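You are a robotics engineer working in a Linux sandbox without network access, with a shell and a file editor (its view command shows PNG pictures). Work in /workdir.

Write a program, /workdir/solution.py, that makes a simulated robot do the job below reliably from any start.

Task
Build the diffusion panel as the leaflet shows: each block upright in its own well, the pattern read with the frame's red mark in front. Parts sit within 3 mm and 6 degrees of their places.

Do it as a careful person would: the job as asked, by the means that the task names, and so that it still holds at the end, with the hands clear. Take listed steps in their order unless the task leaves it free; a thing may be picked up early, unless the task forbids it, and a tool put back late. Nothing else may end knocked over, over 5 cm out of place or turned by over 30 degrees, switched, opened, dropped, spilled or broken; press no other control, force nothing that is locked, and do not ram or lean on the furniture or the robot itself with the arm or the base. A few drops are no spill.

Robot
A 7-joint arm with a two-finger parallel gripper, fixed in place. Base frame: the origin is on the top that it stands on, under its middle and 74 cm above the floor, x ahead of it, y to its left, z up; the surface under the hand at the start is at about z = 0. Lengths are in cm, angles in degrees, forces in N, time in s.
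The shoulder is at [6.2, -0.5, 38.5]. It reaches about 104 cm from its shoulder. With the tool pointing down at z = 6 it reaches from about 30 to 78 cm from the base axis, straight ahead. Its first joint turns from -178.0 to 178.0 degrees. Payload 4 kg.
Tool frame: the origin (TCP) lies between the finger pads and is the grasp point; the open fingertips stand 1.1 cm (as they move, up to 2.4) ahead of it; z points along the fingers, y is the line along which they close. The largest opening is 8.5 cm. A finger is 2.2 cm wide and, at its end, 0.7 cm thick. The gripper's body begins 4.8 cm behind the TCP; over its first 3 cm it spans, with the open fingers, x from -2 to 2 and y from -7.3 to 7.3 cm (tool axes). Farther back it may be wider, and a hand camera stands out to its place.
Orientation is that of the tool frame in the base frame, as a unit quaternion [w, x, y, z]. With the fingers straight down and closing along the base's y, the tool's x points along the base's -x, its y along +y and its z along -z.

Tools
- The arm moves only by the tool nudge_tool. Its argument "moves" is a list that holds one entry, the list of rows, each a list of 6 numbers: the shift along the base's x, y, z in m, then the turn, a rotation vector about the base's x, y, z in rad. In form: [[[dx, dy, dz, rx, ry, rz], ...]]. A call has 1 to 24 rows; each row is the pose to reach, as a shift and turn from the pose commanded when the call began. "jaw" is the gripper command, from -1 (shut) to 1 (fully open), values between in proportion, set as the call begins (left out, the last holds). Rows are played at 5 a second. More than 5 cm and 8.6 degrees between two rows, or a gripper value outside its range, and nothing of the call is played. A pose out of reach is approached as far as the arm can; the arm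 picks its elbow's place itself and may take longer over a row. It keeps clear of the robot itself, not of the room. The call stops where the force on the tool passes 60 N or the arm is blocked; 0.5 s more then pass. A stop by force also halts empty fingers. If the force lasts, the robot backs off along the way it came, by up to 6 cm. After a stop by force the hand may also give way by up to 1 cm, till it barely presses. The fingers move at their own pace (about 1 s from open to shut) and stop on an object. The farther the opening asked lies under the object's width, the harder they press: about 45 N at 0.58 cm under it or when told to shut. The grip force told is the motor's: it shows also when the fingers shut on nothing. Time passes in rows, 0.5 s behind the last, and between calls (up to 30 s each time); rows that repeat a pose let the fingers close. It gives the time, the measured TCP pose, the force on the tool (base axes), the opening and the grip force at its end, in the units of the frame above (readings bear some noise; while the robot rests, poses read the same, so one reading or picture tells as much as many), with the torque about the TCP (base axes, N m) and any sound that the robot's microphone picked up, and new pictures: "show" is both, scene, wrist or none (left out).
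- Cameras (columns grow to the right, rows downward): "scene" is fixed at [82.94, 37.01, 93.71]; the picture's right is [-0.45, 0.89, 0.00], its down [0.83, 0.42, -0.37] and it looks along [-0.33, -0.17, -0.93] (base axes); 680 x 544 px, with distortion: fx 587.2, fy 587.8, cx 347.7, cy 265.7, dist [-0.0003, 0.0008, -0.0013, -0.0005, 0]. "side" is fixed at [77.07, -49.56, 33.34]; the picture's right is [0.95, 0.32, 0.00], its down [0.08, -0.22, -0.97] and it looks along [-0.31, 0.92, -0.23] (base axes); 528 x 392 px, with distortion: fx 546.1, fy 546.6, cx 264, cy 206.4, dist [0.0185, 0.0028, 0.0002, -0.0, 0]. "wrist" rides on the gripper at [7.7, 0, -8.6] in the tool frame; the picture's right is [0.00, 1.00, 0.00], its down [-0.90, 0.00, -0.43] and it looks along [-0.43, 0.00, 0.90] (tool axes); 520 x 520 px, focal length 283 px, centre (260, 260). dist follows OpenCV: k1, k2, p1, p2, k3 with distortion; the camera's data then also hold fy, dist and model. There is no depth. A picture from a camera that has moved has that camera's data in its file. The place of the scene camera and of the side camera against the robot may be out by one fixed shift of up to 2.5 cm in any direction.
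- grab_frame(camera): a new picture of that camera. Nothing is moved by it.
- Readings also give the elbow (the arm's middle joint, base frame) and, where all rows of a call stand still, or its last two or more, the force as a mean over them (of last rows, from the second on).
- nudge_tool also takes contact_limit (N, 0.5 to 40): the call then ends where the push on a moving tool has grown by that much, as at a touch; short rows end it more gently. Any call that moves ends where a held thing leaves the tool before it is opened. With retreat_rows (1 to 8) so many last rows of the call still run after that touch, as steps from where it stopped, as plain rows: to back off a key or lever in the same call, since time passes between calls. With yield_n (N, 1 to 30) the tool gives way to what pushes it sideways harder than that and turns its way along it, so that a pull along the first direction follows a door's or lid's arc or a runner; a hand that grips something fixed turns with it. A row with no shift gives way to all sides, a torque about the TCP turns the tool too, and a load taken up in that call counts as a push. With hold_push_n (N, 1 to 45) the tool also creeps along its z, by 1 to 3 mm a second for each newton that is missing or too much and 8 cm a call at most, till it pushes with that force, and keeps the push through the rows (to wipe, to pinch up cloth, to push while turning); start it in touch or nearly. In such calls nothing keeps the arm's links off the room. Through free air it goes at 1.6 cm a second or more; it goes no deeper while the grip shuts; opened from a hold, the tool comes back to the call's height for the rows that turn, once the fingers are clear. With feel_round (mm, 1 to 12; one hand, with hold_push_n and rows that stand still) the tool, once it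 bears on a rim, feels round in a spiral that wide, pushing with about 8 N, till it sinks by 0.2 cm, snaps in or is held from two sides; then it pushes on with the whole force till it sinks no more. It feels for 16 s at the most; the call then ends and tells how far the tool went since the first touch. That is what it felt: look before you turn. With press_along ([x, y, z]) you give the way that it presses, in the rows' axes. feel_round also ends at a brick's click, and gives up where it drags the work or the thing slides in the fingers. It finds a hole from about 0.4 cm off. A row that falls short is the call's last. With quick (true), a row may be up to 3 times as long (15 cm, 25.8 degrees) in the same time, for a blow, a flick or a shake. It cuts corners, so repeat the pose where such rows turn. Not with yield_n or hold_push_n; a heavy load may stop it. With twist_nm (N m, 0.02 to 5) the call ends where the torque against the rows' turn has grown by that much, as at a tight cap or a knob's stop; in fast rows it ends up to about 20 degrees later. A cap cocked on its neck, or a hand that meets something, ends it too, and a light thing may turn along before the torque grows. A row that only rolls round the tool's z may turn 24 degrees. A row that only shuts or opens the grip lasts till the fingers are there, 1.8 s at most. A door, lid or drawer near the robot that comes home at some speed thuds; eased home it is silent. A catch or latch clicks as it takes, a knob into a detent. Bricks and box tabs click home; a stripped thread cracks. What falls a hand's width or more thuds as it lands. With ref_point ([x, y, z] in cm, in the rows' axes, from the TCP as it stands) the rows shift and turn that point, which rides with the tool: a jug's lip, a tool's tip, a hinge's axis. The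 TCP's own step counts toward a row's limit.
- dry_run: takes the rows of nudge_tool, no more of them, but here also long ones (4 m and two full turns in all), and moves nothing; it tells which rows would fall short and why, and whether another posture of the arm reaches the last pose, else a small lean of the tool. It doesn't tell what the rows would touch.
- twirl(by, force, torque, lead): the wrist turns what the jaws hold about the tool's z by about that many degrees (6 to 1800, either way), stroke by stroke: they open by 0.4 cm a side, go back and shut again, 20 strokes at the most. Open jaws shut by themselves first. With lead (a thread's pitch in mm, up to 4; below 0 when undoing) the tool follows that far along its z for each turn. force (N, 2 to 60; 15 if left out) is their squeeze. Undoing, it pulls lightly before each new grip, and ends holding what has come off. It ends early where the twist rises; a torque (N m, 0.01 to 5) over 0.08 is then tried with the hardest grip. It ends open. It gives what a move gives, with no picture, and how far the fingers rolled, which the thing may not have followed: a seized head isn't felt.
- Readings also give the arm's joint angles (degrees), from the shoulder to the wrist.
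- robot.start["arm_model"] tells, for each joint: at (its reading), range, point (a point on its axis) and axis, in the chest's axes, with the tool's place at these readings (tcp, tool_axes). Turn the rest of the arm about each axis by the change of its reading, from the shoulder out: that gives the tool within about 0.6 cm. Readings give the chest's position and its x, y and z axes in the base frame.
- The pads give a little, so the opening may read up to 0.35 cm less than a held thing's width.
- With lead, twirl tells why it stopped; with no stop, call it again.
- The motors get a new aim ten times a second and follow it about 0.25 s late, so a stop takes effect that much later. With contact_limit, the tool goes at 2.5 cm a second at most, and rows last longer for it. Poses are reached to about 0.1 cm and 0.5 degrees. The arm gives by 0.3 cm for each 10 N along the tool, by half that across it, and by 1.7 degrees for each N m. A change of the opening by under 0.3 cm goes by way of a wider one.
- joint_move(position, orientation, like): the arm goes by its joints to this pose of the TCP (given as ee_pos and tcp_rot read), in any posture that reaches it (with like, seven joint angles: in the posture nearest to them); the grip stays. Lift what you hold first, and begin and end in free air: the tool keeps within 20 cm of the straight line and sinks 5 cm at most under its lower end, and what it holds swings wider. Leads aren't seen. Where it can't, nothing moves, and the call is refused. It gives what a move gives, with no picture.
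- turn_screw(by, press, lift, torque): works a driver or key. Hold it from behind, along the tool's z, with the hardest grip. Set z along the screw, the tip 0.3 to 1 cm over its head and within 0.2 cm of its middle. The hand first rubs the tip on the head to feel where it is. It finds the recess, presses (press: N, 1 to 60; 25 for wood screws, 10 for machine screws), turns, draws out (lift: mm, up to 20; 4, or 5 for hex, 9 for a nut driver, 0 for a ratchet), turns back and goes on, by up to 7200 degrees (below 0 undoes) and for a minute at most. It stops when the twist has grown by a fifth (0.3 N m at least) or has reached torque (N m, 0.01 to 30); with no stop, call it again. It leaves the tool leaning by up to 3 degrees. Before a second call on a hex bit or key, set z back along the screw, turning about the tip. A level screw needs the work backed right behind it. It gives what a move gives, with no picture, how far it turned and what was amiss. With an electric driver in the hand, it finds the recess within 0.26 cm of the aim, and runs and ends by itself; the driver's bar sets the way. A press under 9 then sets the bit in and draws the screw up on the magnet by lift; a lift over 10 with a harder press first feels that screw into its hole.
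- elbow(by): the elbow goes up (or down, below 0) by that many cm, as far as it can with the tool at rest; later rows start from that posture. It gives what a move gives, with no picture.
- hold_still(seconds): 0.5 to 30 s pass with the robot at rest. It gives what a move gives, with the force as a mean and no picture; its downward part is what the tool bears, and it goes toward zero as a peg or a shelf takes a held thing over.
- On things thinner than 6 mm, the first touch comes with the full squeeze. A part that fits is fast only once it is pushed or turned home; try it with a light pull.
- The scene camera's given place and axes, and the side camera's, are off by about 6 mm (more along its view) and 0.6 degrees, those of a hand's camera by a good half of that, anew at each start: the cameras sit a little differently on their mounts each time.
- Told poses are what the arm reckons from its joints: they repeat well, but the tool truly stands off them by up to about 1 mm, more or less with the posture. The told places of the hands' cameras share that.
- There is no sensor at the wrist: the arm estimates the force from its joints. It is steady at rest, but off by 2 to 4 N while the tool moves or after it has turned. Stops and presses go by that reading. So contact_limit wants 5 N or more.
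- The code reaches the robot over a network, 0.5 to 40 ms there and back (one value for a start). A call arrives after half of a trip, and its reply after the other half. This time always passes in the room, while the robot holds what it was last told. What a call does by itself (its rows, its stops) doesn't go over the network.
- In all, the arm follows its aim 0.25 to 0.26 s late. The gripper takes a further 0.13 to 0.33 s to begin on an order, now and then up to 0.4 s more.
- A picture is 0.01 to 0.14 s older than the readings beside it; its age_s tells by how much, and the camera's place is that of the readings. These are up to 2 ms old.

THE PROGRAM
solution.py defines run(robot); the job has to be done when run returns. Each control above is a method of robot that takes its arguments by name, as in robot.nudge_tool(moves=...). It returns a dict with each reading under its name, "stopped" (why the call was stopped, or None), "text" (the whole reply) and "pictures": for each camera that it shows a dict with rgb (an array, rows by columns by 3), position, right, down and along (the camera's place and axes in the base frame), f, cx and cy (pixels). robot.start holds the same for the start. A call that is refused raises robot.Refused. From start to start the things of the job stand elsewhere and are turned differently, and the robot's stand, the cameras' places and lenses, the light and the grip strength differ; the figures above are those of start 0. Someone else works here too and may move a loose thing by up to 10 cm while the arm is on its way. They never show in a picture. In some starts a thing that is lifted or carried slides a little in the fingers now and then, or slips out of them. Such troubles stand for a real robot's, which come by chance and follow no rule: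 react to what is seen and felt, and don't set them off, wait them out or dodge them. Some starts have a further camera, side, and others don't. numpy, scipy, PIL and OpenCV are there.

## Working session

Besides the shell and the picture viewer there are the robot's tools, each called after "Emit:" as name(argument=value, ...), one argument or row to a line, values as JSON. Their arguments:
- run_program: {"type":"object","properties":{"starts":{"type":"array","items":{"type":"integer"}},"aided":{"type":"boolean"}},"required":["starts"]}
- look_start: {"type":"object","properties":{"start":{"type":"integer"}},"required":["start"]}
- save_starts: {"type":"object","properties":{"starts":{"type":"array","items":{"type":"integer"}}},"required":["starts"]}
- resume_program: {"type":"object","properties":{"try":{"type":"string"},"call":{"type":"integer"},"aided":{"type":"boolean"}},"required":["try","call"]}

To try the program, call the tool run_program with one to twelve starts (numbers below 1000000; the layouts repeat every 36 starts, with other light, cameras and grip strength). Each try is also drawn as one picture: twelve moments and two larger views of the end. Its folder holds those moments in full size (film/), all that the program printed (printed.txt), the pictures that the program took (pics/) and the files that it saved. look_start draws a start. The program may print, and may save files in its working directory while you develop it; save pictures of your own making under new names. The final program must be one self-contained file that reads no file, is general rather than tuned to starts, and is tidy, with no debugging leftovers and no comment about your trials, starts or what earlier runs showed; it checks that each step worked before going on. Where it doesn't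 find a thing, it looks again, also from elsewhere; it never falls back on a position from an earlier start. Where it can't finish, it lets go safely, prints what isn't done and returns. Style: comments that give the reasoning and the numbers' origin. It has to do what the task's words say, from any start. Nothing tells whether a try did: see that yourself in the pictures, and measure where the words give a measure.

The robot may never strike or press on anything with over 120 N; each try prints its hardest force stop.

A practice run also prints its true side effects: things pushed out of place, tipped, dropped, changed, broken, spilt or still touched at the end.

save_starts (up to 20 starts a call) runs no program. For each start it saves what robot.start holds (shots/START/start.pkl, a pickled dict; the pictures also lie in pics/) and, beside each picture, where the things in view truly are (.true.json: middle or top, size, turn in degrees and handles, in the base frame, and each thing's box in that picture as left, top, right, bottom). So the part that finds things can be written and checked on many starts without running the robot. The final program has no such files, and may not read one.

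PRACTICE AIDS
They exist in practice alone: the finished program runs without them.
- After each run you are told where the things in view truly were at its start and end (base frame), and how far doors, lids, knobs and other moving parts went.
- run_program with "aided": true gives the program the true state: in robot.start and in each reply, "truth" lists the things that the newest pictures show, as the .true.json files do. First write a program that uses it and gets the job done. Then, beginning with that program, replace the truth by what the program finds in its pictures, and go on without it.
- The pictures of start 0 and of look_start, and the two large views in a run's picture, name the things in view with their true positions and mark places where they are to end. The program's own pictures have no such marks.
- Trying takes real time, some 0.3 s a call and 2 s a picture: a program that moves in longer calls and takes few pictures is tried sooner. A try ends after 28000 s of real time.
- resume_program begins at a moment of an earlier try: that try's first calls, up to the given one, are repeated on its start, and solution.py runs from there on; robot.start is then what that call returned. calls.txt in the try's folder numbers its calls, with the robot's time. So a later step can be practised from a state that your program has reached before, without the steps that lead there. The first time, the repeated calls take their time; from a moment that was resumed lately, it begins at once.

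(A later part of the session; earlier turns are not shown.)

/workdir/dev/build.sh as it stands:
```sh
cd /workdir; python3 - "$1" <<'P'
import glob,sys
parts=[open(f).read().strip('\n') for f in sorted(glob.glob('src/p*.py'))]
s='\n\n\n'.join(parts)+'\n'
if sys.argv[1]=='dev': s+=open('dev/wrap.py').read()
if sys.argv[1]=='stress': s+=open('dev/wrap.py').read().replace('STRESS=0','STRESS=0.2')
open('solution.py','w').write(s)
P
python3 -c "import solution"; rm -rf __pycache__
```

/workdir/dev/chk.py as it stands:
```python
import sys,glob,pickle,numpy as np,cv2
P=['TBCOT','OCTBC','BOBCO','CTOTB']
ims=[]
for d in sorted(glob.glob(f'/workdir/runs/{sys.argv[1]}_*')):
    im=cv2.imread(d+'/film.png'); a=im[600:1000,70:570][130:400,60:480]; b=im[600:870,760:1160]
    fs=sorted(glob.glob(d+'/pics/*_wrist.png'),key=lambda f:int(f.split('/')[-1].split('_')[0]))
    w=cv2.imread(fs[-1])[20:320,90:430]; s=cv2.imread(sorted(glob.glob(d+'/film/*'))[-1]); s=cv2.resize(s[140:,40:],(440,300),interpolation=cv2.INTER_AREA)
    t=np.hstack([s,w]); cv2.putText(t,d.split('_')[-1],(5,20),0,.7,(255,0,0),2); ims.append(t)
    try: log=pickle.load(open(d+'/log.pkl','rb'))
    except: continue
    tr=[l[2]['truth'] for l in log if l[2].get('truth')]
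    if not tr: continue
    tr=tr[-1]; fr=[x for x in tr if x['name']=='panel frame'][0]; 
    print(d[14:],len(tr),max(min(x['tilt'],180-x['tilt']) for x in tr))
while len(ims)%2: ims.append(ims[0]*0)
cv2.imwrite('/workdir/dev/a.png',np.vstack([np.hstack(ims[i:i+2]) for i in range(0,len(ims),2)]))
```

```bash
cd /workdir && grep "PRINT\|STOP\| pick [CTOB]\|take_stock" runs/017_start34/log.txt | cut -c1-170 | head -24; python3 dev/chk.py 017; bash dev/build.sh stress; rm -rf runs/00[1-7]_*/pics
```

```text
[5 t=810.3] take_stock done missing [0, 0, 0, 0] placed 19 strays ['T[44.31 26.98  5.17] lean 14']
[5 t=810.3] pick B[48.88 27.02  6.85] lean 0 cost 1.3 tilt 0 head 0 open 5.2 [0.   0.   5.22] B[48.84  6.99  5.35] lean 0
[21 t=856.4] take_stock done missing [0, 0, 0, 0] placed 18 strays ['T[44.33 26.98  5.19] lean 14']
[21 t=856.4] pick B[40.71 22.89  6.85] lean 0 cost 0.0 tilt 0 head 0 open 5.2 [0.   0.   4.12] B[44.34 -2.01  5.35] lean 0
[30 t=895.7] STOP stopped in row 5: the force on the tool changed by as much as was asked; the commanded pose now lies on the row's line, as far along as the tool got [0.
[37 t=908.2] take_stock done missing [0, 0, 0, 0] placed 16 strays ['T[44.33 26.99  5.19] lean 14', 'C[40.48 27.06  4.23] lean 14']
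[37 t=908.2] pick T[44.33 26.99  5.19] lean 14 cost 7.6 tilt 21 head -88 open 5.2 [ 0.62 -0.    4.21] T[56.34  0.99  3.35] lean 0
[53 t=947.0] take_stock done missing [0, 0, 0, 0] placed 16 strays ['C[40.48 27.06  4.24] lean 14']
[53 t=947.0] pick C[40.48 27.06  4.24] lean 14 cost 5.1 tilt 21 head -89 open 5.2 [ 0.25 -0.    2.44] C[44.34 45.99  2.35] lean 0
[69 t=986.9] take_stock done missing [0, 0, 0, 0] placed 16 strays []
[69 t=986.9] pick C[44.32 46.05  2.35] lean 0 cost 6.6 tilt 15 head 0 open 5.2 [0.36 0.   3.24] (0, 2)
[80 t=1017.4] pick T[56.3   1.03  3.35] lean 0 cost 7.1 tilt 15 head -0 open 5.2 [0.62 0.   4.21] (1, 2)
[92 t=1048.1] pick B[44.25 -1.98  5.35] lean 0 cost 0.0 tilt 0 head -0 open 5.2 [0.   0.   4.12] (0, 1)
[104 t=1074.5] pick B[48.92  6.93  5.35] lean 0 cost 1.3 tilt 0 head 0 open 5.2 [0.   0.   5.22] (2, 2)
[120 t=1106.8] take_stock done missing [0, 0, 0, 0] placed 20 strays []
[121 t=1110.0] PRINT The panel is built.
017_start34 16 0
```

View /workdir/dev/a.png

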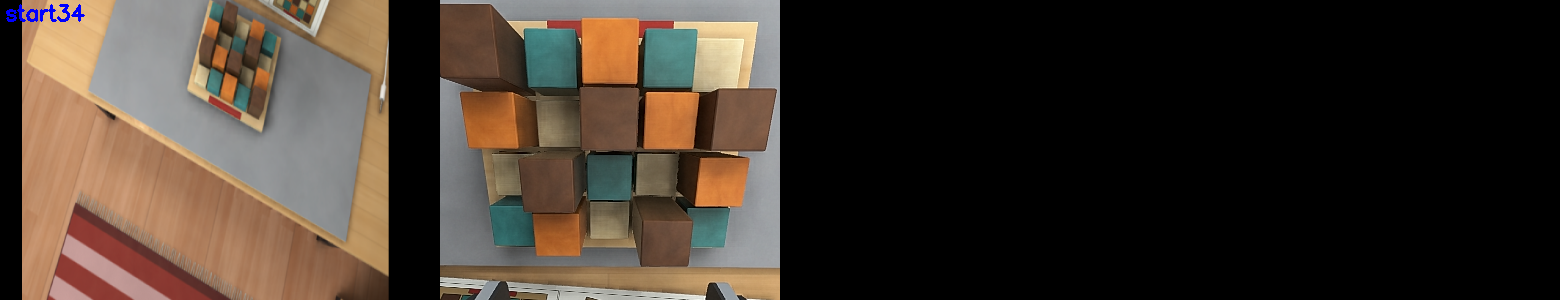

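Emit:
run_program(
  starts=[33,61,37,38,43,48,51,53],
  aided=true,
)

```text
start 33: the program ran to its end; ended at 2449 s after 900 calls; force stops 0; side effects: none; picture: runs/018_start33/film.png
truly, at the start (base frame, cm): panel frame middle [48.0, 21.7, 2.2], turned 90.0 degrees; panel block middle [53.6, -3.3, 3.4], turned 86.0 degrees; panel block middle [46.6, -10.3, 5.4], turned 93.0 degrees; panel block middle [53.5, 39.7, 2.4], turned 91.0 degrees; panel block middle [46.4, 48.3, 4.4], turned -89.0 degrees; panel block middle [46.8, 5.4, 3.4], turned 136.0 degrees; panel block middle [39.5, 39.6, 4.4], turned 94.0 degrees; panel block middle [60.5, 39.7, 2.4], turned 92.0 degrees; panel block middle [53.4, 46.7, 3.4], turned 90.0 degrees; panel block middle [39.6, -3.4, 5.4], turned 88.0 degrees; panel block middle [60.6, -3.3, 2.4], turned 86.0 degrees; panel block middle [45.0, 54.9, 5.4], turned 89.0 degrees; panel block middle [53.6, -10.3, 4.4], turned 91.0 degrees; panel block middle [53.4, 53.7, 5.4], turned 89.0 degrees; panel block middle [60.6, 3.7, 2.4], turned 87.0 degrees; panel block middle [39.6, 3.6, 4.4], turned 94.0 degrees
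truly, at the end (base frame, cm): panel frame middle [47.8, 21.7, 2.2], turned 91.0 degrees; panel block middle [54.1, 17.7, 4.9], turned -179.0 degrees; panel block middle [33.3, 19.3, 2.3], turned -1.0 degrees; panel block middle [49.9, 25.8, 3.9], turned 91.0 degrees; panel block middle [60.5, -11.7, 4.4], turned -45.0 degrees; panel block middle [48.5, -7.3, 3.4], turned 90.0 degrees; panel block middle [50.0, 17.6, 5.9], turned -179.0 degrees; panel block middle [45.7, 29.9, 3.9], turned 91.0 degrees; panel block middle [45.7, 21.6, 4.9], turned 0.0 degrees; panel block middle [39.5, -3.9, 5.4], turned 104.0 degrees; panel block middle [45.8, 17.5, 3.9], turned 91.0 degrees; panel block middle [60.5, -2.8, 5.4], turned 45.0 degrees; panel block middle [47.1, 40.6, 4.4], turned 0.0 degrees; panel block middle [53.4, 53.7, 5.4], turned 89.0 degrees; panel block middle [41.7, 21.6, 3.9], turned 91.0 degrees; panel block middle [49.8, 29.9, 5.9], turned -180.0 degrees
[900] , line 1022, in order
    self.read(control(**arguments))
              ~~~~~~~^^^^^^^^^^^^^
  File "solution.py", line 1776, in call
    if len(log)>(900 if STRESS else 600): raise SystemExit('dev abort')
                                          ^^^^^^^^^^^^^^^^^^^^^^^^^^^^^
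SystemExit: dev abort

retries (0, 'feel', 0, 'elbow', 21, 'drops', 6, 'calls', 901) cpu 644

start 61: the program ran to its end; ended at 999 s after 432 calls; force stops 0; side effects: none; picture: runs/018_start61/film.png
truly, at the start (base frame, cm): panel frame middle [47.6, 22.5, 2.2], turned 89.0 degrees; panel block middle [52.9, -2.6, 3.4], turned 85.0 degrees; panel block middle [47.5, -11.3, 5.4], turned 99.0 degrees; panel block middle [53.3, 40.4, 2.4], turned 90.0 degrees; panel block middle [47.3, 48.7, 4.4], turned 9.0 degrees; panel block middle [46.0, 4.5, 3.4], turned 86.0 degrees; panel block middle [39.3, 40.6, 4.4], turned 93.0 degrees; panel block middle [60.3, 40.3, 2.4], turned 91.0 degrees; panel block middle [53.4, 47.4, 3.4], turned 89.0 degrees; panel block middle [38.9, -2.4, 5.4], turned 87.0 degrees; panel block middle [61.2, -3.4, 2.4], turned 0.0 degrees; panel block middle [46.5, 54.5, 5.4], turned 92.0 degrees; panel block middle [52.8, -9.6, 4.4], turned 90.0 degrees; panel block middle [53.5, 54.4, 5.4], turned 88.0 degrees; panel block middle [60.0, 4.3, 2.4], turned 86.0 degrees; panel block middle [39.0, 4.6, 4.4], turned 93.0 degrees
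truly, at the end (base frame, cm): panel frame middle [47.7, 22.5, 2.2], turned 89.0 degrees; panel block middle [53.8, 18.3, 4.9], turned -1.0 degrees; panel block middle [49.6, 14.3, 6.9], turned 89.0 degrees; panel block middle [53.7, 14.3, 3.9], turned 89.0 degrees; panel block middle [53.8, 22.4, 5.9], turned 179.0 degrees; panel block middle [45.6, 22.5, 4.9], turned 89.0 degrees; panel block middle [49.6, 18.4, 5.9], turned 180.0 degrees; panel block middle [45.7, 30.8, 3.9], turned 179.0 degrees; panel block middle [53.9, 26.5, 4.9], turned 89.0 degrees; panel block middle [53.9, 30.6, 6.9], turned 89.0 degrees; panel block middle [45.6, 18.4, 3.9], turned 179.0 degrees; panel block middle [41.5, 18.5, 6.9], turned 89.0 degrees; panel block middle [45.5, 14.3, 5.9], turned -91.0 degrees; panel block middle [49.7, 22.5, 6.9], turned 90.0 degrees; panel block middle [41.6, 22.5, 3.9], turned 89.0 degrees; panel block middle [49.8, 30.7, 5.9], turned 179.0 degrees
[432] The panel is built.
retries (0, 'feel', 0, 'elbow', 5, 'drops', 6, 'calls', 433) cpu 126

start 37: the program ran to its end; ended at 870 s after 372 calls; force stops 0; side effects: none; picture: runs/018_start37/film.png
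truly, at the start (base frame, cm): panel frame middle [41.8, 37.0, 2.2], turned 90.0 degrees; panel block middle [47.3, 12.0, 3.4], turned 86.0 degrees; panel block middle [42.1, 5.6, 5.4], turned 93.0 degrees; panel block middle [47.3, 55.0, 2.4], turned 91.0 degrees; panel block middle [40.3, 62.0, 4.4], turned 89.0 degrees; panel block middle [41.5, 20.1, 3.4], turned -167.0 degrees; panel block middle [34.8, 53.2, 4.4], turned -96.0 degrees; panel block middle [54.3, 55.0, 2.4], turned 92.0 degrees; panel block middle [47.3, 62.0, 3.4], turned 90.0 degrees; panel block middle [33.3, 12.0, 5.4], turned 88.0 degrees; panel block middle [54.3, 12.0, 2.4], turned 86.0 degrees; panel block middle [40.3, 69.0, 5.4], turned 93.0 degrees; panel block middle [47.3, 5.0, 4.4], turned 91.0 degrees; panel block middle [47.3, 69.0, 5.4], turned 89.0 degrees; panel block middle [54.3, 19.0, 2.4], turned 87.0 degrees; panel block middle [33.3, 19.0, 4.4], turned 94.0 degrees
truly, at the end (base frame, cm): panel frame middle [41.8, 37.0, 2.2], turned 90.0 degrees; panel block middle [39.7, 37.0, 4.9], turned 90.0 degrees; panel block middle [35.7, 32.9, 6.9], turned 90.0 degrees; panel block middle [39.8, 45.2, 3.9], turned 90.0 degrees; panel block middle [47.9, 37.1, 5.9], turned 90.0 degrees; panel block middle [35.7, 45.2, 4.9], turned 180.0 degrees; panel block middle [39.8, 28.8, 5.9], turned -90.0 degrees; panel block middle [48.0, 28.8, 3.9], turned -180.0 degrees; panel block middle [48.0, 33.0, 4.9], turned 90.0 degrees; panel block middle [39.8, 41.1, 6.9], turned 90.0 degrees; panel block middle [39.7, 33.0, 3.9], turned 90.0 degrees; panel block middle [43.9, 28.8, 6.9], turned 0.0 degrees; panel block middle [35.7, 41.1, 5.9], turned 0.0 degrees; panel block middle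 [43.9, 37.1, 6.9], turned 0.0 degrees; panel block middle [35.7, 37.0, 3.9], turned 90.0 degrees; panel block middle [43.9, 32.9, 5.9], turned -179.0 degrees
[190] the teal block isn't where it was.
[372] The panel is built.
retries (0, 'feel', 0, 'elbow', 7, 'drops', 4, 'calls', 373) cpu 106

start 38: the program ran to its end; ended at 675 s after 297 calls; force stops 0; side effects: none; picture: runs/018_start38/film.png
truly, at the start (base frame, cm): panel frame middle [46.8, 27.0, 2.2], turned 90.0 degrees; panel block middle [53.6, 3.1, 3.4], turned -134.0 degrees; panel block middle [45.3, -5.0, 5.4], turned 93.0 degrees; panel block middle [52.3, 45.0, 2.4], turned 91.0 degrees; panel block middle [45.3, 52.0, 4.4], turned 89.0 degrees; panel block middle [45.3, 9.0, 3.4], turned 87.0 degrees; panel block middle [38.3, 45.0, 4.4], turned 94.0 degrees; panel block middle [59.3, 45.0, 2.4], turned 92.0 degrees; panel block middle [52.3, 52.0, 3.4], turned 90.0 degrees; panel block middle [38.3, 2.0, 5.4], turned 88.0 degrees; panel block middle [59.3, 2.0, 2.4], turned 86.0 degrees; panel block middle [45.3, 59.0, 5.4], turned 93.0 degrees; panel block middle [52.3, -5.0, 4.4], turned 91.0 degrees; panel block middle [52.3, 59.0, 5.4], turned 89.0 degrees; panel block middle [59.3, 9.0, 2.4], turned 87.0 degrees; panel block middle [38.3, 9.0, 4.4], turned 94.0 degrees
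truly, at the end (base frame, cm): panel frame middle [46.8, 27.0, 2.2], turned 90.0 degrees; panel block middle [40.7, 18.8, 4.9], turned 180.0 degrees; panel block middle [40.7, 23.0, 6.9], turned -90.0 degrees; panel block middle [52.9, 18.8, 3.9], turned -180.0 degrees; panel block middle [48.8, 35.2, 5.9], turned 90.0 degrees; panel block middle [44.8, 27.0, 4.9], turned 91.0 degrees; panel block middle [44.8, 18.9, 5.9], turned -180.0 degrees; panel block middle [44.8, 35.2, 3.9], turned 0.0 degrees; panel block middle [53.0, 31.1, 4.9], turned 0.0 degrees; panel block middle [44.7, 31.1, 6.9], turned 90.0 degrees; panel block middle [44.7, 23.0, 3.9], turned 90.0 degrees; panel block middle [48.9, 27.0, 6.9], turned 90.0 degrees; panel block middle [40.7, 31.1, 5.9], turned 0.0 degrees; panel block middle [48.8, 18.8, 6.9], turned 90.0 degrees; panel block middle [40.6, 27.0, 3.9], turned 90.0 degrees; panel block middle [48.9, 22.9, 5.9], turned -180.0 degrees
[65] the cream block isn't where it was.
[297] The panel is built.
retries (0, 'feel', 0, 'elbow', 2, 'drops', 2, 'calls', 298) cpu 64

start 43: the program ran to its end; ended at 846 s after 380 calls; force stops 0; side effects: none; picture: runs/018_start43/film.png
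truly, at the start (base frame, cm): panel frame middle [47.9, 31.4, 2.2], turned 90.0 degrees; panel block middle [53.4, 6.4, 3.4], turned 86.0 degrees; panel block middle [46.4, -0.6, 5.4], turned 93.0 degrees; panel block middle [53.4, 49.4, 2.4], turned 91.0 degrees; panel block middle [46.3, 56.4, 4.4], turned 89.0 degrees; panel block middle [46.4, 13.4, 3.4], turned 87.0 degrees; panel block middle [39.4, 49.4, 4.4], turned 94.0 degrees; panel block middle [60.4, 49.4, 2.4], turned 92.0 degrees; panel block middle [54.2, 57.4, 3.4], turned -57.0 degrees; panel block middle [39.4, 6.4, 5.4], turned 88.0 degrees; panel block middle [60.4, 6.4, 2.4], turned 86.0 degrees; panel block middle [46.3, 63.4, 5.4], turned 93.0 degrees; panel block middle [55.2, -1.2, 4.4], turned 161.0 degrees; panel block middle [54.9, 63.8, 5.4], turned 93.0 degrees; panel block middle [60.4, 13.4, 2.4], turned 87.0 degrees; panel block middle [39.4, 13.4, 4.4], turned 94.0 degrees
truly, at the end (base frame, cm): panel frame middle [47.9, 31.4, 2.2], turned 90.0 degrees; panel block middle [41.8, 23.2, 4.9], turned 90.0 degrees; panel block middle [41.7, 27.3, 6.9], turned 90.0 degrees; panel block middle [45.8, 39.5, 3.9], turned 89.0 degrees; panel block middle [49.9, 39.6, 5.9], turned 90.0 degrees; panel block middle [41.7, 39.5, 4.9], turned 90.0 degrees; panel block middle [45.9, 23.1, 5.9], turned -180.0 degrees; panel block middle [54.0, 23.2, 3.9], turned 180.0 degrees; panel block middle [54.1, 27.3, 4.9], turned -90.0 degrees; panel block middle [45.8, 35.5, 6.9], turned 90.0 degrees; panel block middle [45.8, 27.2, 3.9], turned 90.0 degrees; panel block middle [50.0, 23.2, 6.9], turned 0.0 degrees; panel block middle [41.7, 35.5, 5.9], turned 90.0 degrees; panel block middle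 [49.9, 31.4, 6.9], turned 90.0 degrees; panel block middle [41.7, 31.4, 3.9], turned 90.0 degrees; panel block middle [50.0, 27.3, 5.9], turned 180.0 degrees
[380] The panel is built.
retries (0, 'feel', 0, 'elbow', 0, 'drops', 4, 'calls', 381) cpu 78

start 48: the program ran to its end; ended at 869 s after 375 calls; force stops 0; side effects: none; picture: runs/018_start48/film.png
truly, at the start (base frame, cm): panel frame middle [46.8, 27.0, 2.2], turned 90.0 degrees; panel block middle [52.3, 2.0, 3.4], turned 86.0 degrees; panel block middle [45.3, -5.0, 5.4], turned 93.0 degrees; panel block middle [52.3, 45.0, 2.4], turned 91.0 degrees; panel block middle [44.8, 53.3, 4.4], turned 139.0 degrees; panel block middle [45.3, 9.0, 3.4], turned 87.0 degrees; panel block middle [40.3, 44.6, 4.4], turned -2.0 degrees; panel block middle [59.3, 45.0, 2.4], turned 92.0 degrees; panel block middle [52.3, 52.0, 3.4], turned 90.0 degrees; panel block middle [38.3, 2.0, 5.4], turned 88.0 degrees; panel block middle [60.4, 0.3, 2.4], turned -133.0 degrees; panel block middle [45.3, 59.0, 5.4], turned 93.0 degrees; panel block middle [52.3, -5.0, 4.4], turned 91.0 degrees; panel block middle [52.3, 59.0, 5.4], turned 89.0 degrees; panel block middle [59.3, 9.0, 2.4], turned 87.0 degrees; panel block middle [38.3, 9.0, 4.4], turned 94.0 degrees
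truly, at the end (base frame, cm): panel frame middle [46.9, 27.0, 2.2], turned 90.0 degrees; panel block middle [53.0, 22.9, 4.9], turned 89.0 degrees; panel block middle [44.8, 31.1, 6.9], turned 90.0 degrees; panel block middle [49.0, 31.2, 3.9], turned 90.0 degrees; panel block middle [53.0, 27.0, 5.9], turned 180.0 degrees; panel block middle [44.8, 27.0, 4.9], turned 0.0 degrees; panel block middle [48.9, 22.9, 5.9], turned -91.0 degrees; panel block middle [44.9, 35.2, 3.9], turned 180.0 degrees; panel block middle [53.0, 31.1, 4.9], turned 0.0 degrees; panel block middle [40.7, 23.0, 6.9], turned 89.0 degrees; panel block middle [44.8, 22.9, 3.9], turned 180.0 degrees; panel block middle [48.9, 27.0, 6.9], turned 90.0 degrees; panel block middle [40.7, 31.2, 5.9], turned 180.0 degrees; panel block middle [48.9, 18.8, 6.9], turned -90.0 degrees; panel block middle [40.7, 27.0, 3.9], turned 90.0 degrees; panel block middle [44.8, 18.8, 5.9], turned 180.0 degrees
[19] the cream block isn't where it was.
[279] the hand didn't get there (out of reach).
[375] The panel is built.
retries (0, 'feel', 0, 'elbow', 12, 'drops', 4, 'calls', 376) cpu 87

start 51: the program ran to its end; ended at 714 s after 306 calls; force stops 0; side effects: none; picture: runs/018_start51/film.png
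truly, at the start (base frame, cm): panel frame middle [36.8, 37.0, 2.2], turned 90.0 degrees; panel block middle [42.3, 12.0, 3.4], turned 86.0 degrees; panel block middle [35.3, 5.0, 5.4], turned 93.0 degrees; panel block middle [42.3, 55.0, 2.4], turned 91.0 degrees; panel block middle [35.3, 62.0, 4.4], turned 89.0 degrees; panel block middle [36.2, 20.3, 3.4], turned -143.0 degrees; panel block middle [30.0, 53.6, 4.4], turned -84.0 degrees; panel block middle [49.3, 55.0, 2.4], turned 92.0 degrees; panel block middle [42.3, 62.0, 3.4], turned 90.0 degrees; panel block middle [28.3, 12.0, 5.4], turned 88.0 degrees; panel block middle [50.5, 13.5, 2.4], turned 178.0 degrees; panel block middle [35.3, 69.0, 5.4], turned 93.0 degrees; panel block middle [42.3, 5.0, 4.4], turned 91.0 degrees; panel block middle [42.3, 69.0, 5.4], turned 89.0 degrees; panel block middle [49.3, 19.0, 2.4], turned 87.0 degrees; panel block middle [29.7, 20.7, 4.4], turned -68.0 degrees
truly, at the end (base frame, cm): panel frame middle [36.8, 37.0, 2.2], turned 90.0 degrees; panel block middle [34.8, 37.1, 4.9], turned 90.0 degrees; panel block middle [30.6, 32.9, 6.9], turned 90.0 degrees; panel block middle [38.8, 41.1, 3.9], turned 90.0 degrees; panel block middle [38.9, 45.3, 5.9], turned 90.0 degrees; panel block middle [30.6, 28.9, 4.9], turned -180.0 degrees; panel block middle [34.8, 28.8, 5.9], turned -90.0 degrees; panel block middle [34.8, 45.2, 3.9], turned -180.0 degrees; panel block middle [42.9, 41.1, 4.9], turned 0.0 degrees; panel block middle [42.9, 45.2, 6.9], turned 90.0 degrees; panel block middle [34.8, 32.9, 3.9], turned 180.0 degrees; panel block middle [38.9, 28.8, 6.9], turned 0.0 degrees; panel block middle [30.6, 41.1, 5.9], turned 0.0 degrees; panel block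 middle [38.9, 37.0, 6.9], turned 90.0 degrees; panel block middle [30.7, 37.0, 3.9], turned 0.0 degrees; panel block middle [38.9, 32.9, 5.9], turned 0.0 degrees
[306] The panel is built.
retries (0, 'feel', 0, 'elbow', 2, 'drops', 1, 'calls', 307) cpu 89

start 53: the program ran to its end; ended at 1012 s after 427 calls; force stops 0; side effects: none; picture: runs/018_start53/film.png
truly, at the start (base frame, cm): panel frame middle [46.8, 27.0, 2.2], turned 90.0 degrees; panel block middle [52.3, 2.0, 3.4], turned 86.0 degrees; panel block middle [45.3, -5.0, 5.4], turned 93.0 degrees; panel block middle [52.3, 45.0, 2.4], turned 91.0 degrees; panel block middle [45.3, 52.0, 4.4], turned 89.0 degrees; panel block middle [45.3, 9.0, 3.4], turned 87.0 degrees; panel block middle [38.3, 45.0, 4.4], turned 94.0 degrees; panel block middle [59.3, 45.0, 2.4], turned 92.0 degrees; panel block middle [52.3, 52.0, 3.4], turned 90.0 degrees; panel block middle [38.3, 2.0, 5.4], turned 88.0 degrees; panel block middle [60.4, 1.5, 2.4], turned 127.0 degrees; panel block middle [45.3, 59.0, 5.4], turned 93.0 degrees; panel block middle [51.9, -6.1, 4.4], turned 5.0 degrees; panel block middle [52.3, 59.0, 5.4], turned 89.0 degrees; panel block middle [59.3, 9.0, 2.4], turned 87.0 degrees; panel block middle [38.3, 9.0, 4.4], turned 94.0 degrees
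truly, at the end (base frame, cm): panel frame middle [46.8, 27.0, 2.2], turned 90.0 degrees; panel block middle [40.7, 18.8, 4.9], turned 90.0 degrees; panel block middle [40.6, 22.9, 6.9], turned 90.0 degrees; panel block middle [48.9, 31.1, 3.9], turned 90.0 degrees; panel block middle [48.9, 35.2, 5.9], turned 90.0 degrees; panel block middle [40.7, 35.2, 4.9], turned -180.0 degrees; panel block middle [44.8, 18.8, 5.9], turned 180.0 degrees; panel block middle [44.8, 35.2, 3.9], turned 180.0 degrees; panel block middle [44.8, 27.0, 4.9], turned 0.0 degrees; panel block middle [44.8, 31.1, 6.9], turned 90.0 degrees; panel block middle [44.8, 22.9, 3.9], turned 90.0 degrees; panel block middle [48.9, 27.0, 6.9], turned 90.0 degrees; panel block middle [40.7, 31.1, 5.9], turned -90.0 degrees; panel block middle [48.9, 18.8, 6.9], turned 90.0 degrees; panel block middle [40.7, 27.0, 3.9], turned 91.0 degrees; panel block middle [48.9, 23.0, 5.9], turned 180.0 degrees
[27] the cream block isn't where it was.
[427] The panel is built.
retries (0, 'feel', 0, 'elbow', 6, 'drops', 6, 'calls', 428) cpu 138
```

```bash
cd /workdir; ls; wc -l src/*; cat src/p1_model.py
```

```text
dev
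pics
runs
shots
solution.py
src
start0
  293 src/p1_model.py
  648 src/p2_vision.py
  171 src/p3_arm.py
  186 src/p4_plan.py
  459 src/p5_job.py
 1757 total
"""Build the diffusion panel that the leaflet shows.

The hand camera finds the frame, is calibrated on the frame's grid, reads the leaflet's
"from above" plan and finds the blocks.  The blocks then go in by the leaflet's steps, shortest
first, so that the fingers always work above the neighbours.  A well leaves a block only 0.6 mm a
side, so the held block and the frame are measured in one and the same picture, just over the rim.
Whenever a step doesn't turn out as expected, the place is looked over again and the work is
planned anew from what is there; a fallen block is stood up on the mat first.

Lengths are in cm, angles in radians unless written with DEG, all in the robot's base frame.
"""
import copy
import itertools
from collections import Counter, namedtuple
from functools import cached_property, lru_cache

import cv2
import numpy as np
from scipy import ndimage
from scipy.optimize import least_squares
from scipy.spatial.transform import Rotation

DEG = np.pi / 180
UP = np.array([0.0, 0.0, 1.0])

# The kit's measures.  The kinds of block are listed in the order of the leaflet's steps.
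KINDS = ("cream", "teal", "orange", "brown")
LENGTHS = (3.0, 5.0, 7.0, 9.0)
SIDE = 3.6                                  # a block's square section
EDGE_RADIUS = 0.13                          # the rounding of its edges
FRAME_SIZE = np.array([23.3, 19.2, 2.5])
ROWS, COLUMNS = 4, 5
PITCH, WELL, WELL_DEPTH = 4.1, 3.7, 1.0
MARK_LENGTH, MARK_OFFSET = 10.0, 9.1        # the red mark, and how far it is from the frame's middle
PAGE = np.array([42.0, 29.7])               # the leaflet is an A3 sheet
TABLE_Z = 0.0                               # the top that the robot stands on

# The hand camera's place and its right, down and viewing axes in the tool frame, as specified.
CAMERA_AT = np.array([7.67, 0.0, -8.64])
CAMERA_AXES = Rotation.from_euler("zy", [90 * DEG, -np.arcsin(0.43)]).as_matrix()


class Trouble(Exception):
    """A step didn't turn out as expected; `near` is where to look."""

    def __init__(self, what, near=None):
        super().__init__(what)
        self.near = near


# ------------------------------------------------------------------------------------- geometry

def unit(v):
    return v / np.maximum(np.linalg.norm(v, axis=-1, keepdims=True), 1e-9)


def turn(rotation_vector):
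    return Rotation.from_rotvec(rotation_vector).as_matrix()


def turn_vector(matrix):
    return Rotation.from_matrix(matrix).as_rotvec()


def level(angle):
    """The horizontal unit vector at this angle from the base's x."""
    return np.array([np.cos(angle), np.sin(angle), 0.0])


def bearing(v):
    return np.arctan2(v[1], v[0])


def wrap(angle):
    return (angle + np.pi) % (2 * np.pi) - np.pi


def tilt(axes):
    """The angle of these axes' z from the vertical."""
    return np.arccos(min(abs(axes[2, 2]), 1.0))


def angle_between(axes_a, axes_b):
    return np.arccos(np.clip((np.sum(axes_a * axes_b) - 1) / 2, -1, 1))


def pointing_down(heading, pitch=0.0):
    """Tool axes with the camera towards `heading`; a positive pitch swings the fingers that way."""
    return turn(UP * heading) @ np.diag([1.0, -1.0, -1.0]) @ turn([0, pitch, 0])


CORNERS = np.array(list(itertools.product((-1, 1), repeat=3)), float)
CUBE_TURNS = np.rint(Rotation.create_group("O").as_matrix())
BLOCK_TURNS = CUBE_TURNS[CUBE_TURNS[:, 2, 2] != 0]      # those that leave a block looking the same
# A box's 12 edges: the direction of each, and the normals of the two faces that meet there.
EDGE_ALONG, EDGE_FACE_A, EDGE_FACE_B = np.array(
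    [(np.eye(3)[k], a * np.eye(3)[k - 1], b * np.eye(3)[k - 2])
     for k in range(3) for a in (-1, 1) for b in (-1, 1)]).transpose(1, 0, 2)


class Box:
    """A cuboid.  Moved copies keep the tag, so they count as the same thing."""
    tags = itertools.count(1)
    kind = -1

    def __init__(self, centre, axes, half):
        self.centre, self.axes, self.half = (np.array(v, float) for v in (centre, axes, half))
        self.tag = next(Box.tags)

    def at(self, centre, axes):
        other = copy.copy(self)
        other.centre, other.axes = np.array(centre, float), np.array(axes, float)
        return other

    def carried(self, position, axes):
        """This box, given in the frame (position, axes), in base coordinates."""
        return self.at(position + axes @ self.centre, axes @ self.axes)

    def relative_to(self, position, axes):
        return self.at((self.centre - position) @ axes, axes.T @ self.axes)

    def local(self, points):
        return (points - self.centre) @ self.axes

    def world(self, points):
        return np.asarray(points) @ self.axes.T + self.centre

    def corners(self):
        return self.world(CORNERS * self.half)

    def top(self):
        return self.centre[2] + np.abs(self.axes[2]) @ self.half

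    def bottom(self):
        return 2 * self.centre[2] - self.top()

    def distance(self, points):
        """Distance of points from the surface, negative inside."""
        q = np.abs(self.local(points)) - self.half
        return np.linalg.norm(np.maximum(q, 0), axis=-1) + np.minimum(q.max(-1), 0)

    def skin(self, spacing):
        """Points all over the surface."""
        ticks = [np.linspace(-1, 1, int(np.ceil(2 * h / spacing)) + 1) for h in self.half]
        grid = np.stack(np.meshgrid(*ticks), -1).reshape(-1, 3)
        return self.world(grid[np.abs(grid).max(1) == 1] * self.half)


class Block(Box):
    """A block; its z runs along its length."""

    def __init__(self, kind, centre, axes):
        super().__init__(centre, axes, (SIDE / 2, SIDE / 2, LENGTHS[kind] / 2))
        self.kind = kind

    @property
    def lean(self):
        return tilt(self.axes)

    def flat_on(self, floor):
        """The block set down flat at this height, on the face that is lowest."""
        k = np.argmax(np.abs(self.axes[2]))
        up = self.axes[:, k] * np.sign(self.axes[2, k])
        levelling = turn(unit(np.cross(up, UP)) * np.arccos(min(up[2], 1.0)))
        return self.at((*self.centre[:2], floor + self.half[k]), levelling @ self.axes)

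    def stands_on(self, floor):
        return self.lean < 1 * DEG and abs(self.centre[2] - self.half[2] - floor) < 0.15

    def turned_like(self, other):
        """The same solid, with its axes named as nearly as may be like the other's."""
        return self.at(self.centre, max(self.axes @ BLOCK_TURNS, key=lambda axes: np.sum(axes * other.axes)))

    def edges(self, eye):
        """Points on the outline as seen from `eye`, its direction there, and the way inward."""
        eye = self.local(eye)
        rows = []
        for along, a, b in zip(EDGE_ALONG, EDGE_FACE_A, EDGE_FACE_B):
            if (eye @ a > self.half @ abs(a)) != (eye @ b > self.half @ abs(b)):
                core = (a + b) * (self.half - EDGE_RADIUS)
                out = unit(np.cross(along, core - eye))
                out *= np.sign(out @ (a + b))
                span = self.half @ along - 0.35
                rows += [(core + EDGE_RADIUS * out + s * along, along, -out)
                         for s in np.linspace(-span, span, int(span * 5) + 2)]
        return np.array(rows).reshape(-1, 3, 3).transpose(1, 0, 2)


class Leaflet(Box):
    """The leaflet; x runs to the right, y up the page."""
    kind = -2

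    def __init__(self, centre, axes):
        super().__init__(centre, axes, (*(PAGE / 2 + 0.4), 0.2))


class Frame(Box):
    """The frame.  With the red mark (at -y) in front, x runs to the right, as on the plan."""
    wells = list(itertools.product(range(ROWS), range(COLUMNS)))

    def __init__(self, centre, axes):
        super().__init__(centre, axes, FRAME_SIZE / 2)

    @property
    def mat_z(self):
        return self.centre[2] - self.half[2]

    @staticmethod
    def mouth(well):
        """The middle of a well's opening, in the frame's axes; row 0 is at the back."""
        row, column = well
        return np.array([(column - (COLUMNS - 1) / 2) * PITCH, ((ROWS - 1) / 2 - row) * PITCH,
                         FRAME_SIZE[2] / 2])

    def seat(self, well, block):
        """The block as it would stand in this well, turned as little as may be."""
        return block.at(self.world(self.mouth(well) + UP * (block.half[2] - WELL_DEPTH)), self.axes).turned_like(block)

    @staticmethod
    def perches(seated):
        """The ways in which a block that got a knock can stay tilted, one edge of its foot on the rim."""
        for out in map(level, np.arange(4) * 90 * DEG):
            foot = out * SIDE / 2 - UP * seated.half[2]
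            tipping = turn(np.cross(UP, out) * np.arcsin((WELL_DEPTH - EDGE_RADIUS) / SIDE))
            # Its side then bears on the opposite rim, which pushes the lower edge back by 0.2.
            yield seated.at(seated.world(foot - 0.2 * out - tipping @ foot), seated.axes @ tipping)

    def parts(self):
        """What is solid in it: the plate under the wells, and the walls round them."""
        (x, y, z), wall = self.half, (PITCH - WELL) / 2
        parts = [((0, 0, -WELL_DEPTH / 2), (x, y, z - WELL_DEPTH / 2))]
        parts += [(((k - COLUMNS / 2) * PITCH, 0, 0), (wall, y, z)) for k in range(COLUMNS + 1)]
        parts += [((0, (k - ROWS / 2) * PITCH, 0), (x, wall, z)) for k in range(ROWS + 1)]
        return [Box(self.world(centre), self.axes, half) for centre, half in parts]

    def edges(self, eye):
        """Points on the wells' rims and on the outline, their direction, and the way onto the lit wood."""
        rows = []
        for out in map(level, np.arange(4) * 90 * DEG):
            along = np.cross(UP, out)
            rows += [(self.mouth(well) + out * WELL / 2 + s * along, along, out)
                     for well in self.wells for s in (-1, 0, 1)]
            # A side that is in view looks like the top, so there it is the lower edge that shows.
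            edge = out + (-UP if self.local(eye) @ out > self.half @ abs(out) else UP)
            span = self.half @ abs(along) - 0.5
            rows += [(edge * self.half + s * along, along, -out)
                     for s in np.linspace(-span, span, 36)
                     if out[1] > -0.5 or abs(s) > MARK_LENGTH / 2 + 0.5]
        return np.array(rows).transpose(1, 0, 2)


def tip_reach(opening):
    """How far the fingertips stand ahead of the TCP: 1.1 open, 2.4 shut, on links of 5.75."""
    return np.sqrt(5.75 ** 2 - (opening / 2 - 0.57) ** 2) - 3.3


def hand_boxes(opening):
    """The outline of the gripper, its camera and the wrist, in the tool frame."""
    pad, tip = opening / 2, tip_reach(opening)
    finger = [(1.1, pad, pad + 0.75, tip - 3.75, tip),                    # pad
              (0.8, pad + 0.75, pad + 1.3, tip - 3.75, tip - 0.45),       # its backing
              (1.95, pad - 0.1, pad + 2.3, tip - 6.0, tip - 3.75),        # its root
              (1.95, pad - 0.1, pad + 3.1, tip - 6.0, tip - 4.35),        # knuckle
              (1.95, 1.0, max(6.9, pad + 3.1), -8.5, tip - 6.0)]          # links
    spans = [((-x, x), sorted((s * y0, s * y1)), (z0, z1))
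             for x, y0, y1, z0, z1 in finger for s in (-1, 1)]
    spans += [((-2.0, 2.0), (-4.3, 4.3), (-10.0, -4.8)),                  # palm
              ((-5.5, 3.8), (-3.8, 3.8), (-14.0, -8.5)),                  # body and plug
              ((3.8, 9.8), (-2.2, 2.2), (-12.5, -8.1)),                   # camera on its bracket
              ((-4.0, 7.8), (-4.6, 4.6), (-17.0, -14.0)),                 # flange
              ((-4.2, 4.2), (-4.2, 4.2), (-35.0, -17.0))]                 # wrist
    return [Box(np.mean(s, 1), np.eye(3), np.ptp(s, 1) / 2) for s in spans]


@lru_cache(maxsize=None)
def hand_skin(opening):
    """Points all over the hand: close together on the pads, elsewhere sparse but standing off."""
    points = []
    for box in hand_boxes(opening):
        spacing = 0.45 if box.half.max() < 1.9 else 1.0 if box.centre[2] > -8 else 2.0
        points.append(Box(box.centre, box.axes, box.half + 0.6 * (spacing - 0.45)).skin(spacing))
    return np.vstack(points)


def clearance(points, obstacles, enough=2.0):
    """The least distance of the points from the obstacles and the table, up to `enough`."""
    least = min(enough, points[:, 2].min() - TABLE_Z)
    points = points[np.argsort(points[:, 2])]
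    for box in obstacles:
        near = points[:np.searchsorted(points[:, 2], box.top() + enough)]
        if len(near):
            least = min(least, box.distance(near).min())
    return least
```

```bash
cd /workdir; cat src/p4_plan.py
```

```text
# ------------------------------------------------------------------------------------- planning

STEEPEST = 62 * DEG         # beyond this lean the wrist comes down among the blocks
RELEASE_GAP = 0.9           # how much the fingers open to let go
# How deep the fingers take a block, and what that costs.  A block stands 2 cm above the frame or
# the next shorter kind, and no finger fits the 0.5 cm between two blocks: 1.6 always has room.
GRIP_DEPTHS = ((2.7, 0.0), (1.6, 0.4), (1.1, 2.0), (0.8, 3.0))
GRIP_GAPS = ((1.6, 0.0), (0.8, 0.8))        # how much wider than the block they come, and the cost

Goal = namedtuple("Goal", "block well")
Move = namedtuple("Move", "cost block pose opening goal")


def width_in(grip):
    """A block's width between the pads, from its pose in the tool frame."""
    return round(2 * np.abs(grip.axes[1]) @ grip.half, 1)


def grasps(block):
    """Ways to take a block, as (cost, pose, width): square to its upper face or leaning about the pads' normal."""
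    for u, y, down in (block.axes @ CUBE_TURNS).transpose(0, 2, 1):
        length, width, height = 2 * np.abs(np.array([u, y, down]) @ block.axes) @ block.half
        if -down[2] < abs(u[2]) or abs(y[2]) > 0.72 or width > FULLY_OPEN - 1:
            continue
        places = (0, length / 2 - 1.5, 1.5 - length / 2) if length > 4.5 else (0,)
        for pitch, place, (depth, cost) in itertools.product(np.arange(-60, 61, 15) * DEG, places, GRIP_DEPTHS):
            axes = np.stack([u, y, down], 1) @ turn([0, pitch, 0])
            # A leaning pad, 2.2 wide, goes as deep with its lower corner, and is centred on the block.
            tip = (block.centre + down * (depth - 1.1 * abs(np.sin(pitch)) - height / 2)
                   + u * (place + np.clip(depth / 2 * np.tan(pitch), -1, 1)))
            pose = tip - axes[:, 2] * tip_reach(width), axes
            if tilt(axes) < STEEPEST:
                yield cost + 0.2 * abs(place) + 0.3 * max(width - SIDE, 0), pose, round(width, 1)


class Bench:
    """What is known to be on the table, and what can be done with it next."""

    def __init__(self):
        self.frame = self.mat = self.leaflet = None
        self.plan = {}          # well: the kind that belongs there
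        self.placed = {}        # well: its block, in the frame's axes
        self.loose = []
        self.failures = []      # tool poses at which something went wrong

    def seated(self):
        return [block.carried(self.frame.centre, self.frame.axes) for block in self.placed.values()]

    def things(self, but=None):
        boxes = [self.frame, self.leaflet] + self.seated() + self.loose
        return [box for box in boxes if box and not (but and box.tag == but.tag)]

    def obstacles(self, but=None):
        return self.things(but) + ([self.mat] if self.mat else [])

    def solids(self):
        """What a block can rest on and can't be in.  The mat's edge is known to about 1 cm."""
        mat = Box(self.mat.centre, self.mat.axes, self.mat.half - [1, 1, 0])
        return [mat, self.leaflet] + self.frame.parts() + self.seated() + self.loose

    def empty_wells(self, kind):
        return [well for well in self.plan if self.plan[well] == kind and well not in self.placed]

    def strays(self):
        """The loose blocks that don't stand on the mat, the uppermost first."""
        return sorted((b for b in self.loose if not b.stands_on(self.frame.mat_z)), key=lambda b: -b.centre[2])

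    def remove(self, block):
        self.loose = [b for b in self.loose if b.tag != block.tag]
        self.placed = {well: b for well, b in self.placed.items() if b.tag != block.tag}

    def add(self, block):
        """Note where a block is.  Upright and down on a well's floor, it can only be in its place."""
        self.remove(block)
        for well in self.empty_wells(block.kind):
            seat = self.frame.seat(well, block)
            off = seat.centre - block.centre
            if np.hypot(*off[:2]) < 0.6 and abs(off[2]) < 0.3 and angle_between(seat.axes, block.axes) < 10 * DEG:
                self.placed[well] = seat.relative_to(self.frame.centre, self.frame.axes)
                return
        self.loose.append(block)

    def free_spots(self, block, shunned=None):
        """Roomy places on the mat, near the block, well away from the edges and from `shunned`."""
        ticks = [np.arange(-h + 4, h - 4, 1.5) for h in self.mat.half[:2]]
        grid = np.stack(np.meshgrid(*ticks, self.mat.half[2] + 2), -1).reshape(-1, 3)
        spots = self.mat.world(grid)
        room = np.min([box.distance(spots) for box in self.things(but=block)], 0)
        inland = (self.mat.half - np.abs(grid))[:, :2].min(1)
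        merit = (np.minimum(room, 7) + np.minimum(inland, 9) - 0.04 * np.linalg.norm(spots - block.centre, axis=1)
                 - 0.3 * np.maximum(np.linalg.norm((spots - SHOULDER_AT)[:, :2], axis=1) - 58, 0))
        chosen = []
        for k in np.argsort(-merit):
            if (room[k] > 4 and not (shunned and shunned.distance(spots[k]) < 12)
                    and all(np.linalg.norm(spots[k] - other) > 5 for other in chosen)):
                chosen.append(spots[k])
        return chosen[:12]

    def well_goals(self, block):
        return [Goal(self.frame.seat(well, block), well) for well in self.empty_wells(block.kind)]

    def standing_goals(self, block, shunned=None):
        return [Goal(block.at(spot, turn(UP * yaw * DEG) @ self.mat.axes).flat_on(self.frame.mat_z), None)
                for spot in self.free_spots(block, shunned) for yaw in (0, 45)]

    def lying_goals(self, block):
        """Places to lay a block down from which it can then be stood up."""
        laid = (block.at((*spot[:2], self.frame.mat_z + SIDE / 2), self.mat.axes @ turn([0, 90 * DEG, 0]))
                for spot in self.free_spots(block))
        handy = (Goal(b, None) for b in laid if self.plan_move(b, self.standing_goals(b)))
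        return list(itertools.islice(handy, 2))

    def awkwardness(self, pose):
        """The cost of a pose: least with the hand upright, the camera outward, and no failure there."""
        failed = sum(np.linalg.norm(pose[0] - p) < 2 and angle_between(pose[1], a) < 10 * DEG for p, a in self.failures)
        return tilt(pose[1]) / (15 * DEG) + tilt(pose[1]) ** 2 + 0.3 * abs(attitude(pose)[1]) + 1.5 * failed

    def tightness(self, pose, openings, block):
        """The cost of the hand's way down to a pose and up again; infinite if there is no way."""
        if not (in_reach(pose) and in_reach(raised(pose, 10))):
            return np.inf
        obstacles, least = self.obstacles(but=block), 0.7
        for height, opening in itertools.product((0, 2, 4, 7), openings):
            least = clearance(posed(hand_skin(opening), raised(pose, height)), obstacles, least)
            if least < 0.15:
                return np.inf
        return 3 * (0.7 - least)

    def plan_release(self, grip, width, goals):
        """The first goal that can be served with this grip, as (cost, goal, pose); else None."""
        for goal in goals:
            poses = [holding(goal.block.at(goal.block.centre, axes), grip) for axes in goal.block.axes @ BLOCK_TURNS]
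            steepest = 47 * DEG if goal.well else STEEPEST
            offers = [(self.awkwardness(pose) + self.tightness(pose, (width, width + RELEASE_GAP), grip), goal, pose)
                      for pose in poses if -pose[1][2, 2] > np.cos(steepest)]
            best = min(offers, key=lambda offer: offer[0], default=[np.inf])
            if best[0] < np.inf:
                return best
        return None

    def plan_move(self, block, goals):
        """The cheapest way to take this block to one of the goals; None if there is none."""
        best = Move(np.inf, *[None] * 4)
        options = [(cost + self.awkwardness(pose), pose, width) for cost, pose, width in grasps(block)]
        for cost, pose, width in sorted(options, key=lambda option: option[0]):
            if cost >= best.cost:
                break
            grip = block.relative_to(*pose)
            # What lies between the pads must not run into the palm or the camera.
            core = Box(grip.centre, grip.axes, grip.half - np.abs(grip.axes[1]))
            if core.distance(hand_skin(width)).min() < 0.3:
                continue
            extra, gap = min((price + self.tightness(pose, (width + gap, width), block), gap) for gap, price in GRIP_GAPS)
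            release = cost + extra < best.cost and self.plan_release(grip, width, goals)
            if release and cost + extra + release[0] < best.cost:
                best = Move(cost + extra + release[0], block, pose, min(width + gap, FULLY_OPEN), release[1])
        return best if best.block else None

    def make_room(self, block):
        """A move that takes one of the block's neighbours out of the hand's way: a near and tall one."""
        def gap(other):
            return block.distance(other.skin(1.0)).min()

        near = [b for b in self.things(but=block) if b.kind >= 0 and gap(b) < 6 and b.top() > block.top() - 1.5]
        for other in sorted(near, key=lambda b: gap(b) - 0.1 * b.top()):
            move = self.plan_move(other, self.standing_goals(other, shunned=block))
            if move:
                return move
        return None

    def possible_moves(self):
        """Moves in the order in which they are wanted; None for each that can't be made."""
        strays = self.strays()
        for block in strays:
            yield self.plan_move(block, self.standing_goals(block))
            yield self.plan_move(block, self.lying_goals(block))
        yield from map(self.make_room, strays)
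        for kind in range(len(KINDS)):
            blocks = [b for b in self.loose if b.kind == kind and b not in strays and self.empty_wells(kind)]
            moves = filter(None, (self.plan_move(b, self.well_goals(b)) for b in blocks))
            yield min(moves, key=lambda move: move.cost, default=None)
            for block in blocks:    # either the block or its well is hemmed in
                is_free = self.plan_move(block, self.standing_goals(block))
                yield self.make_room(self.well_goals(block)[0].block if is_free else block)
```

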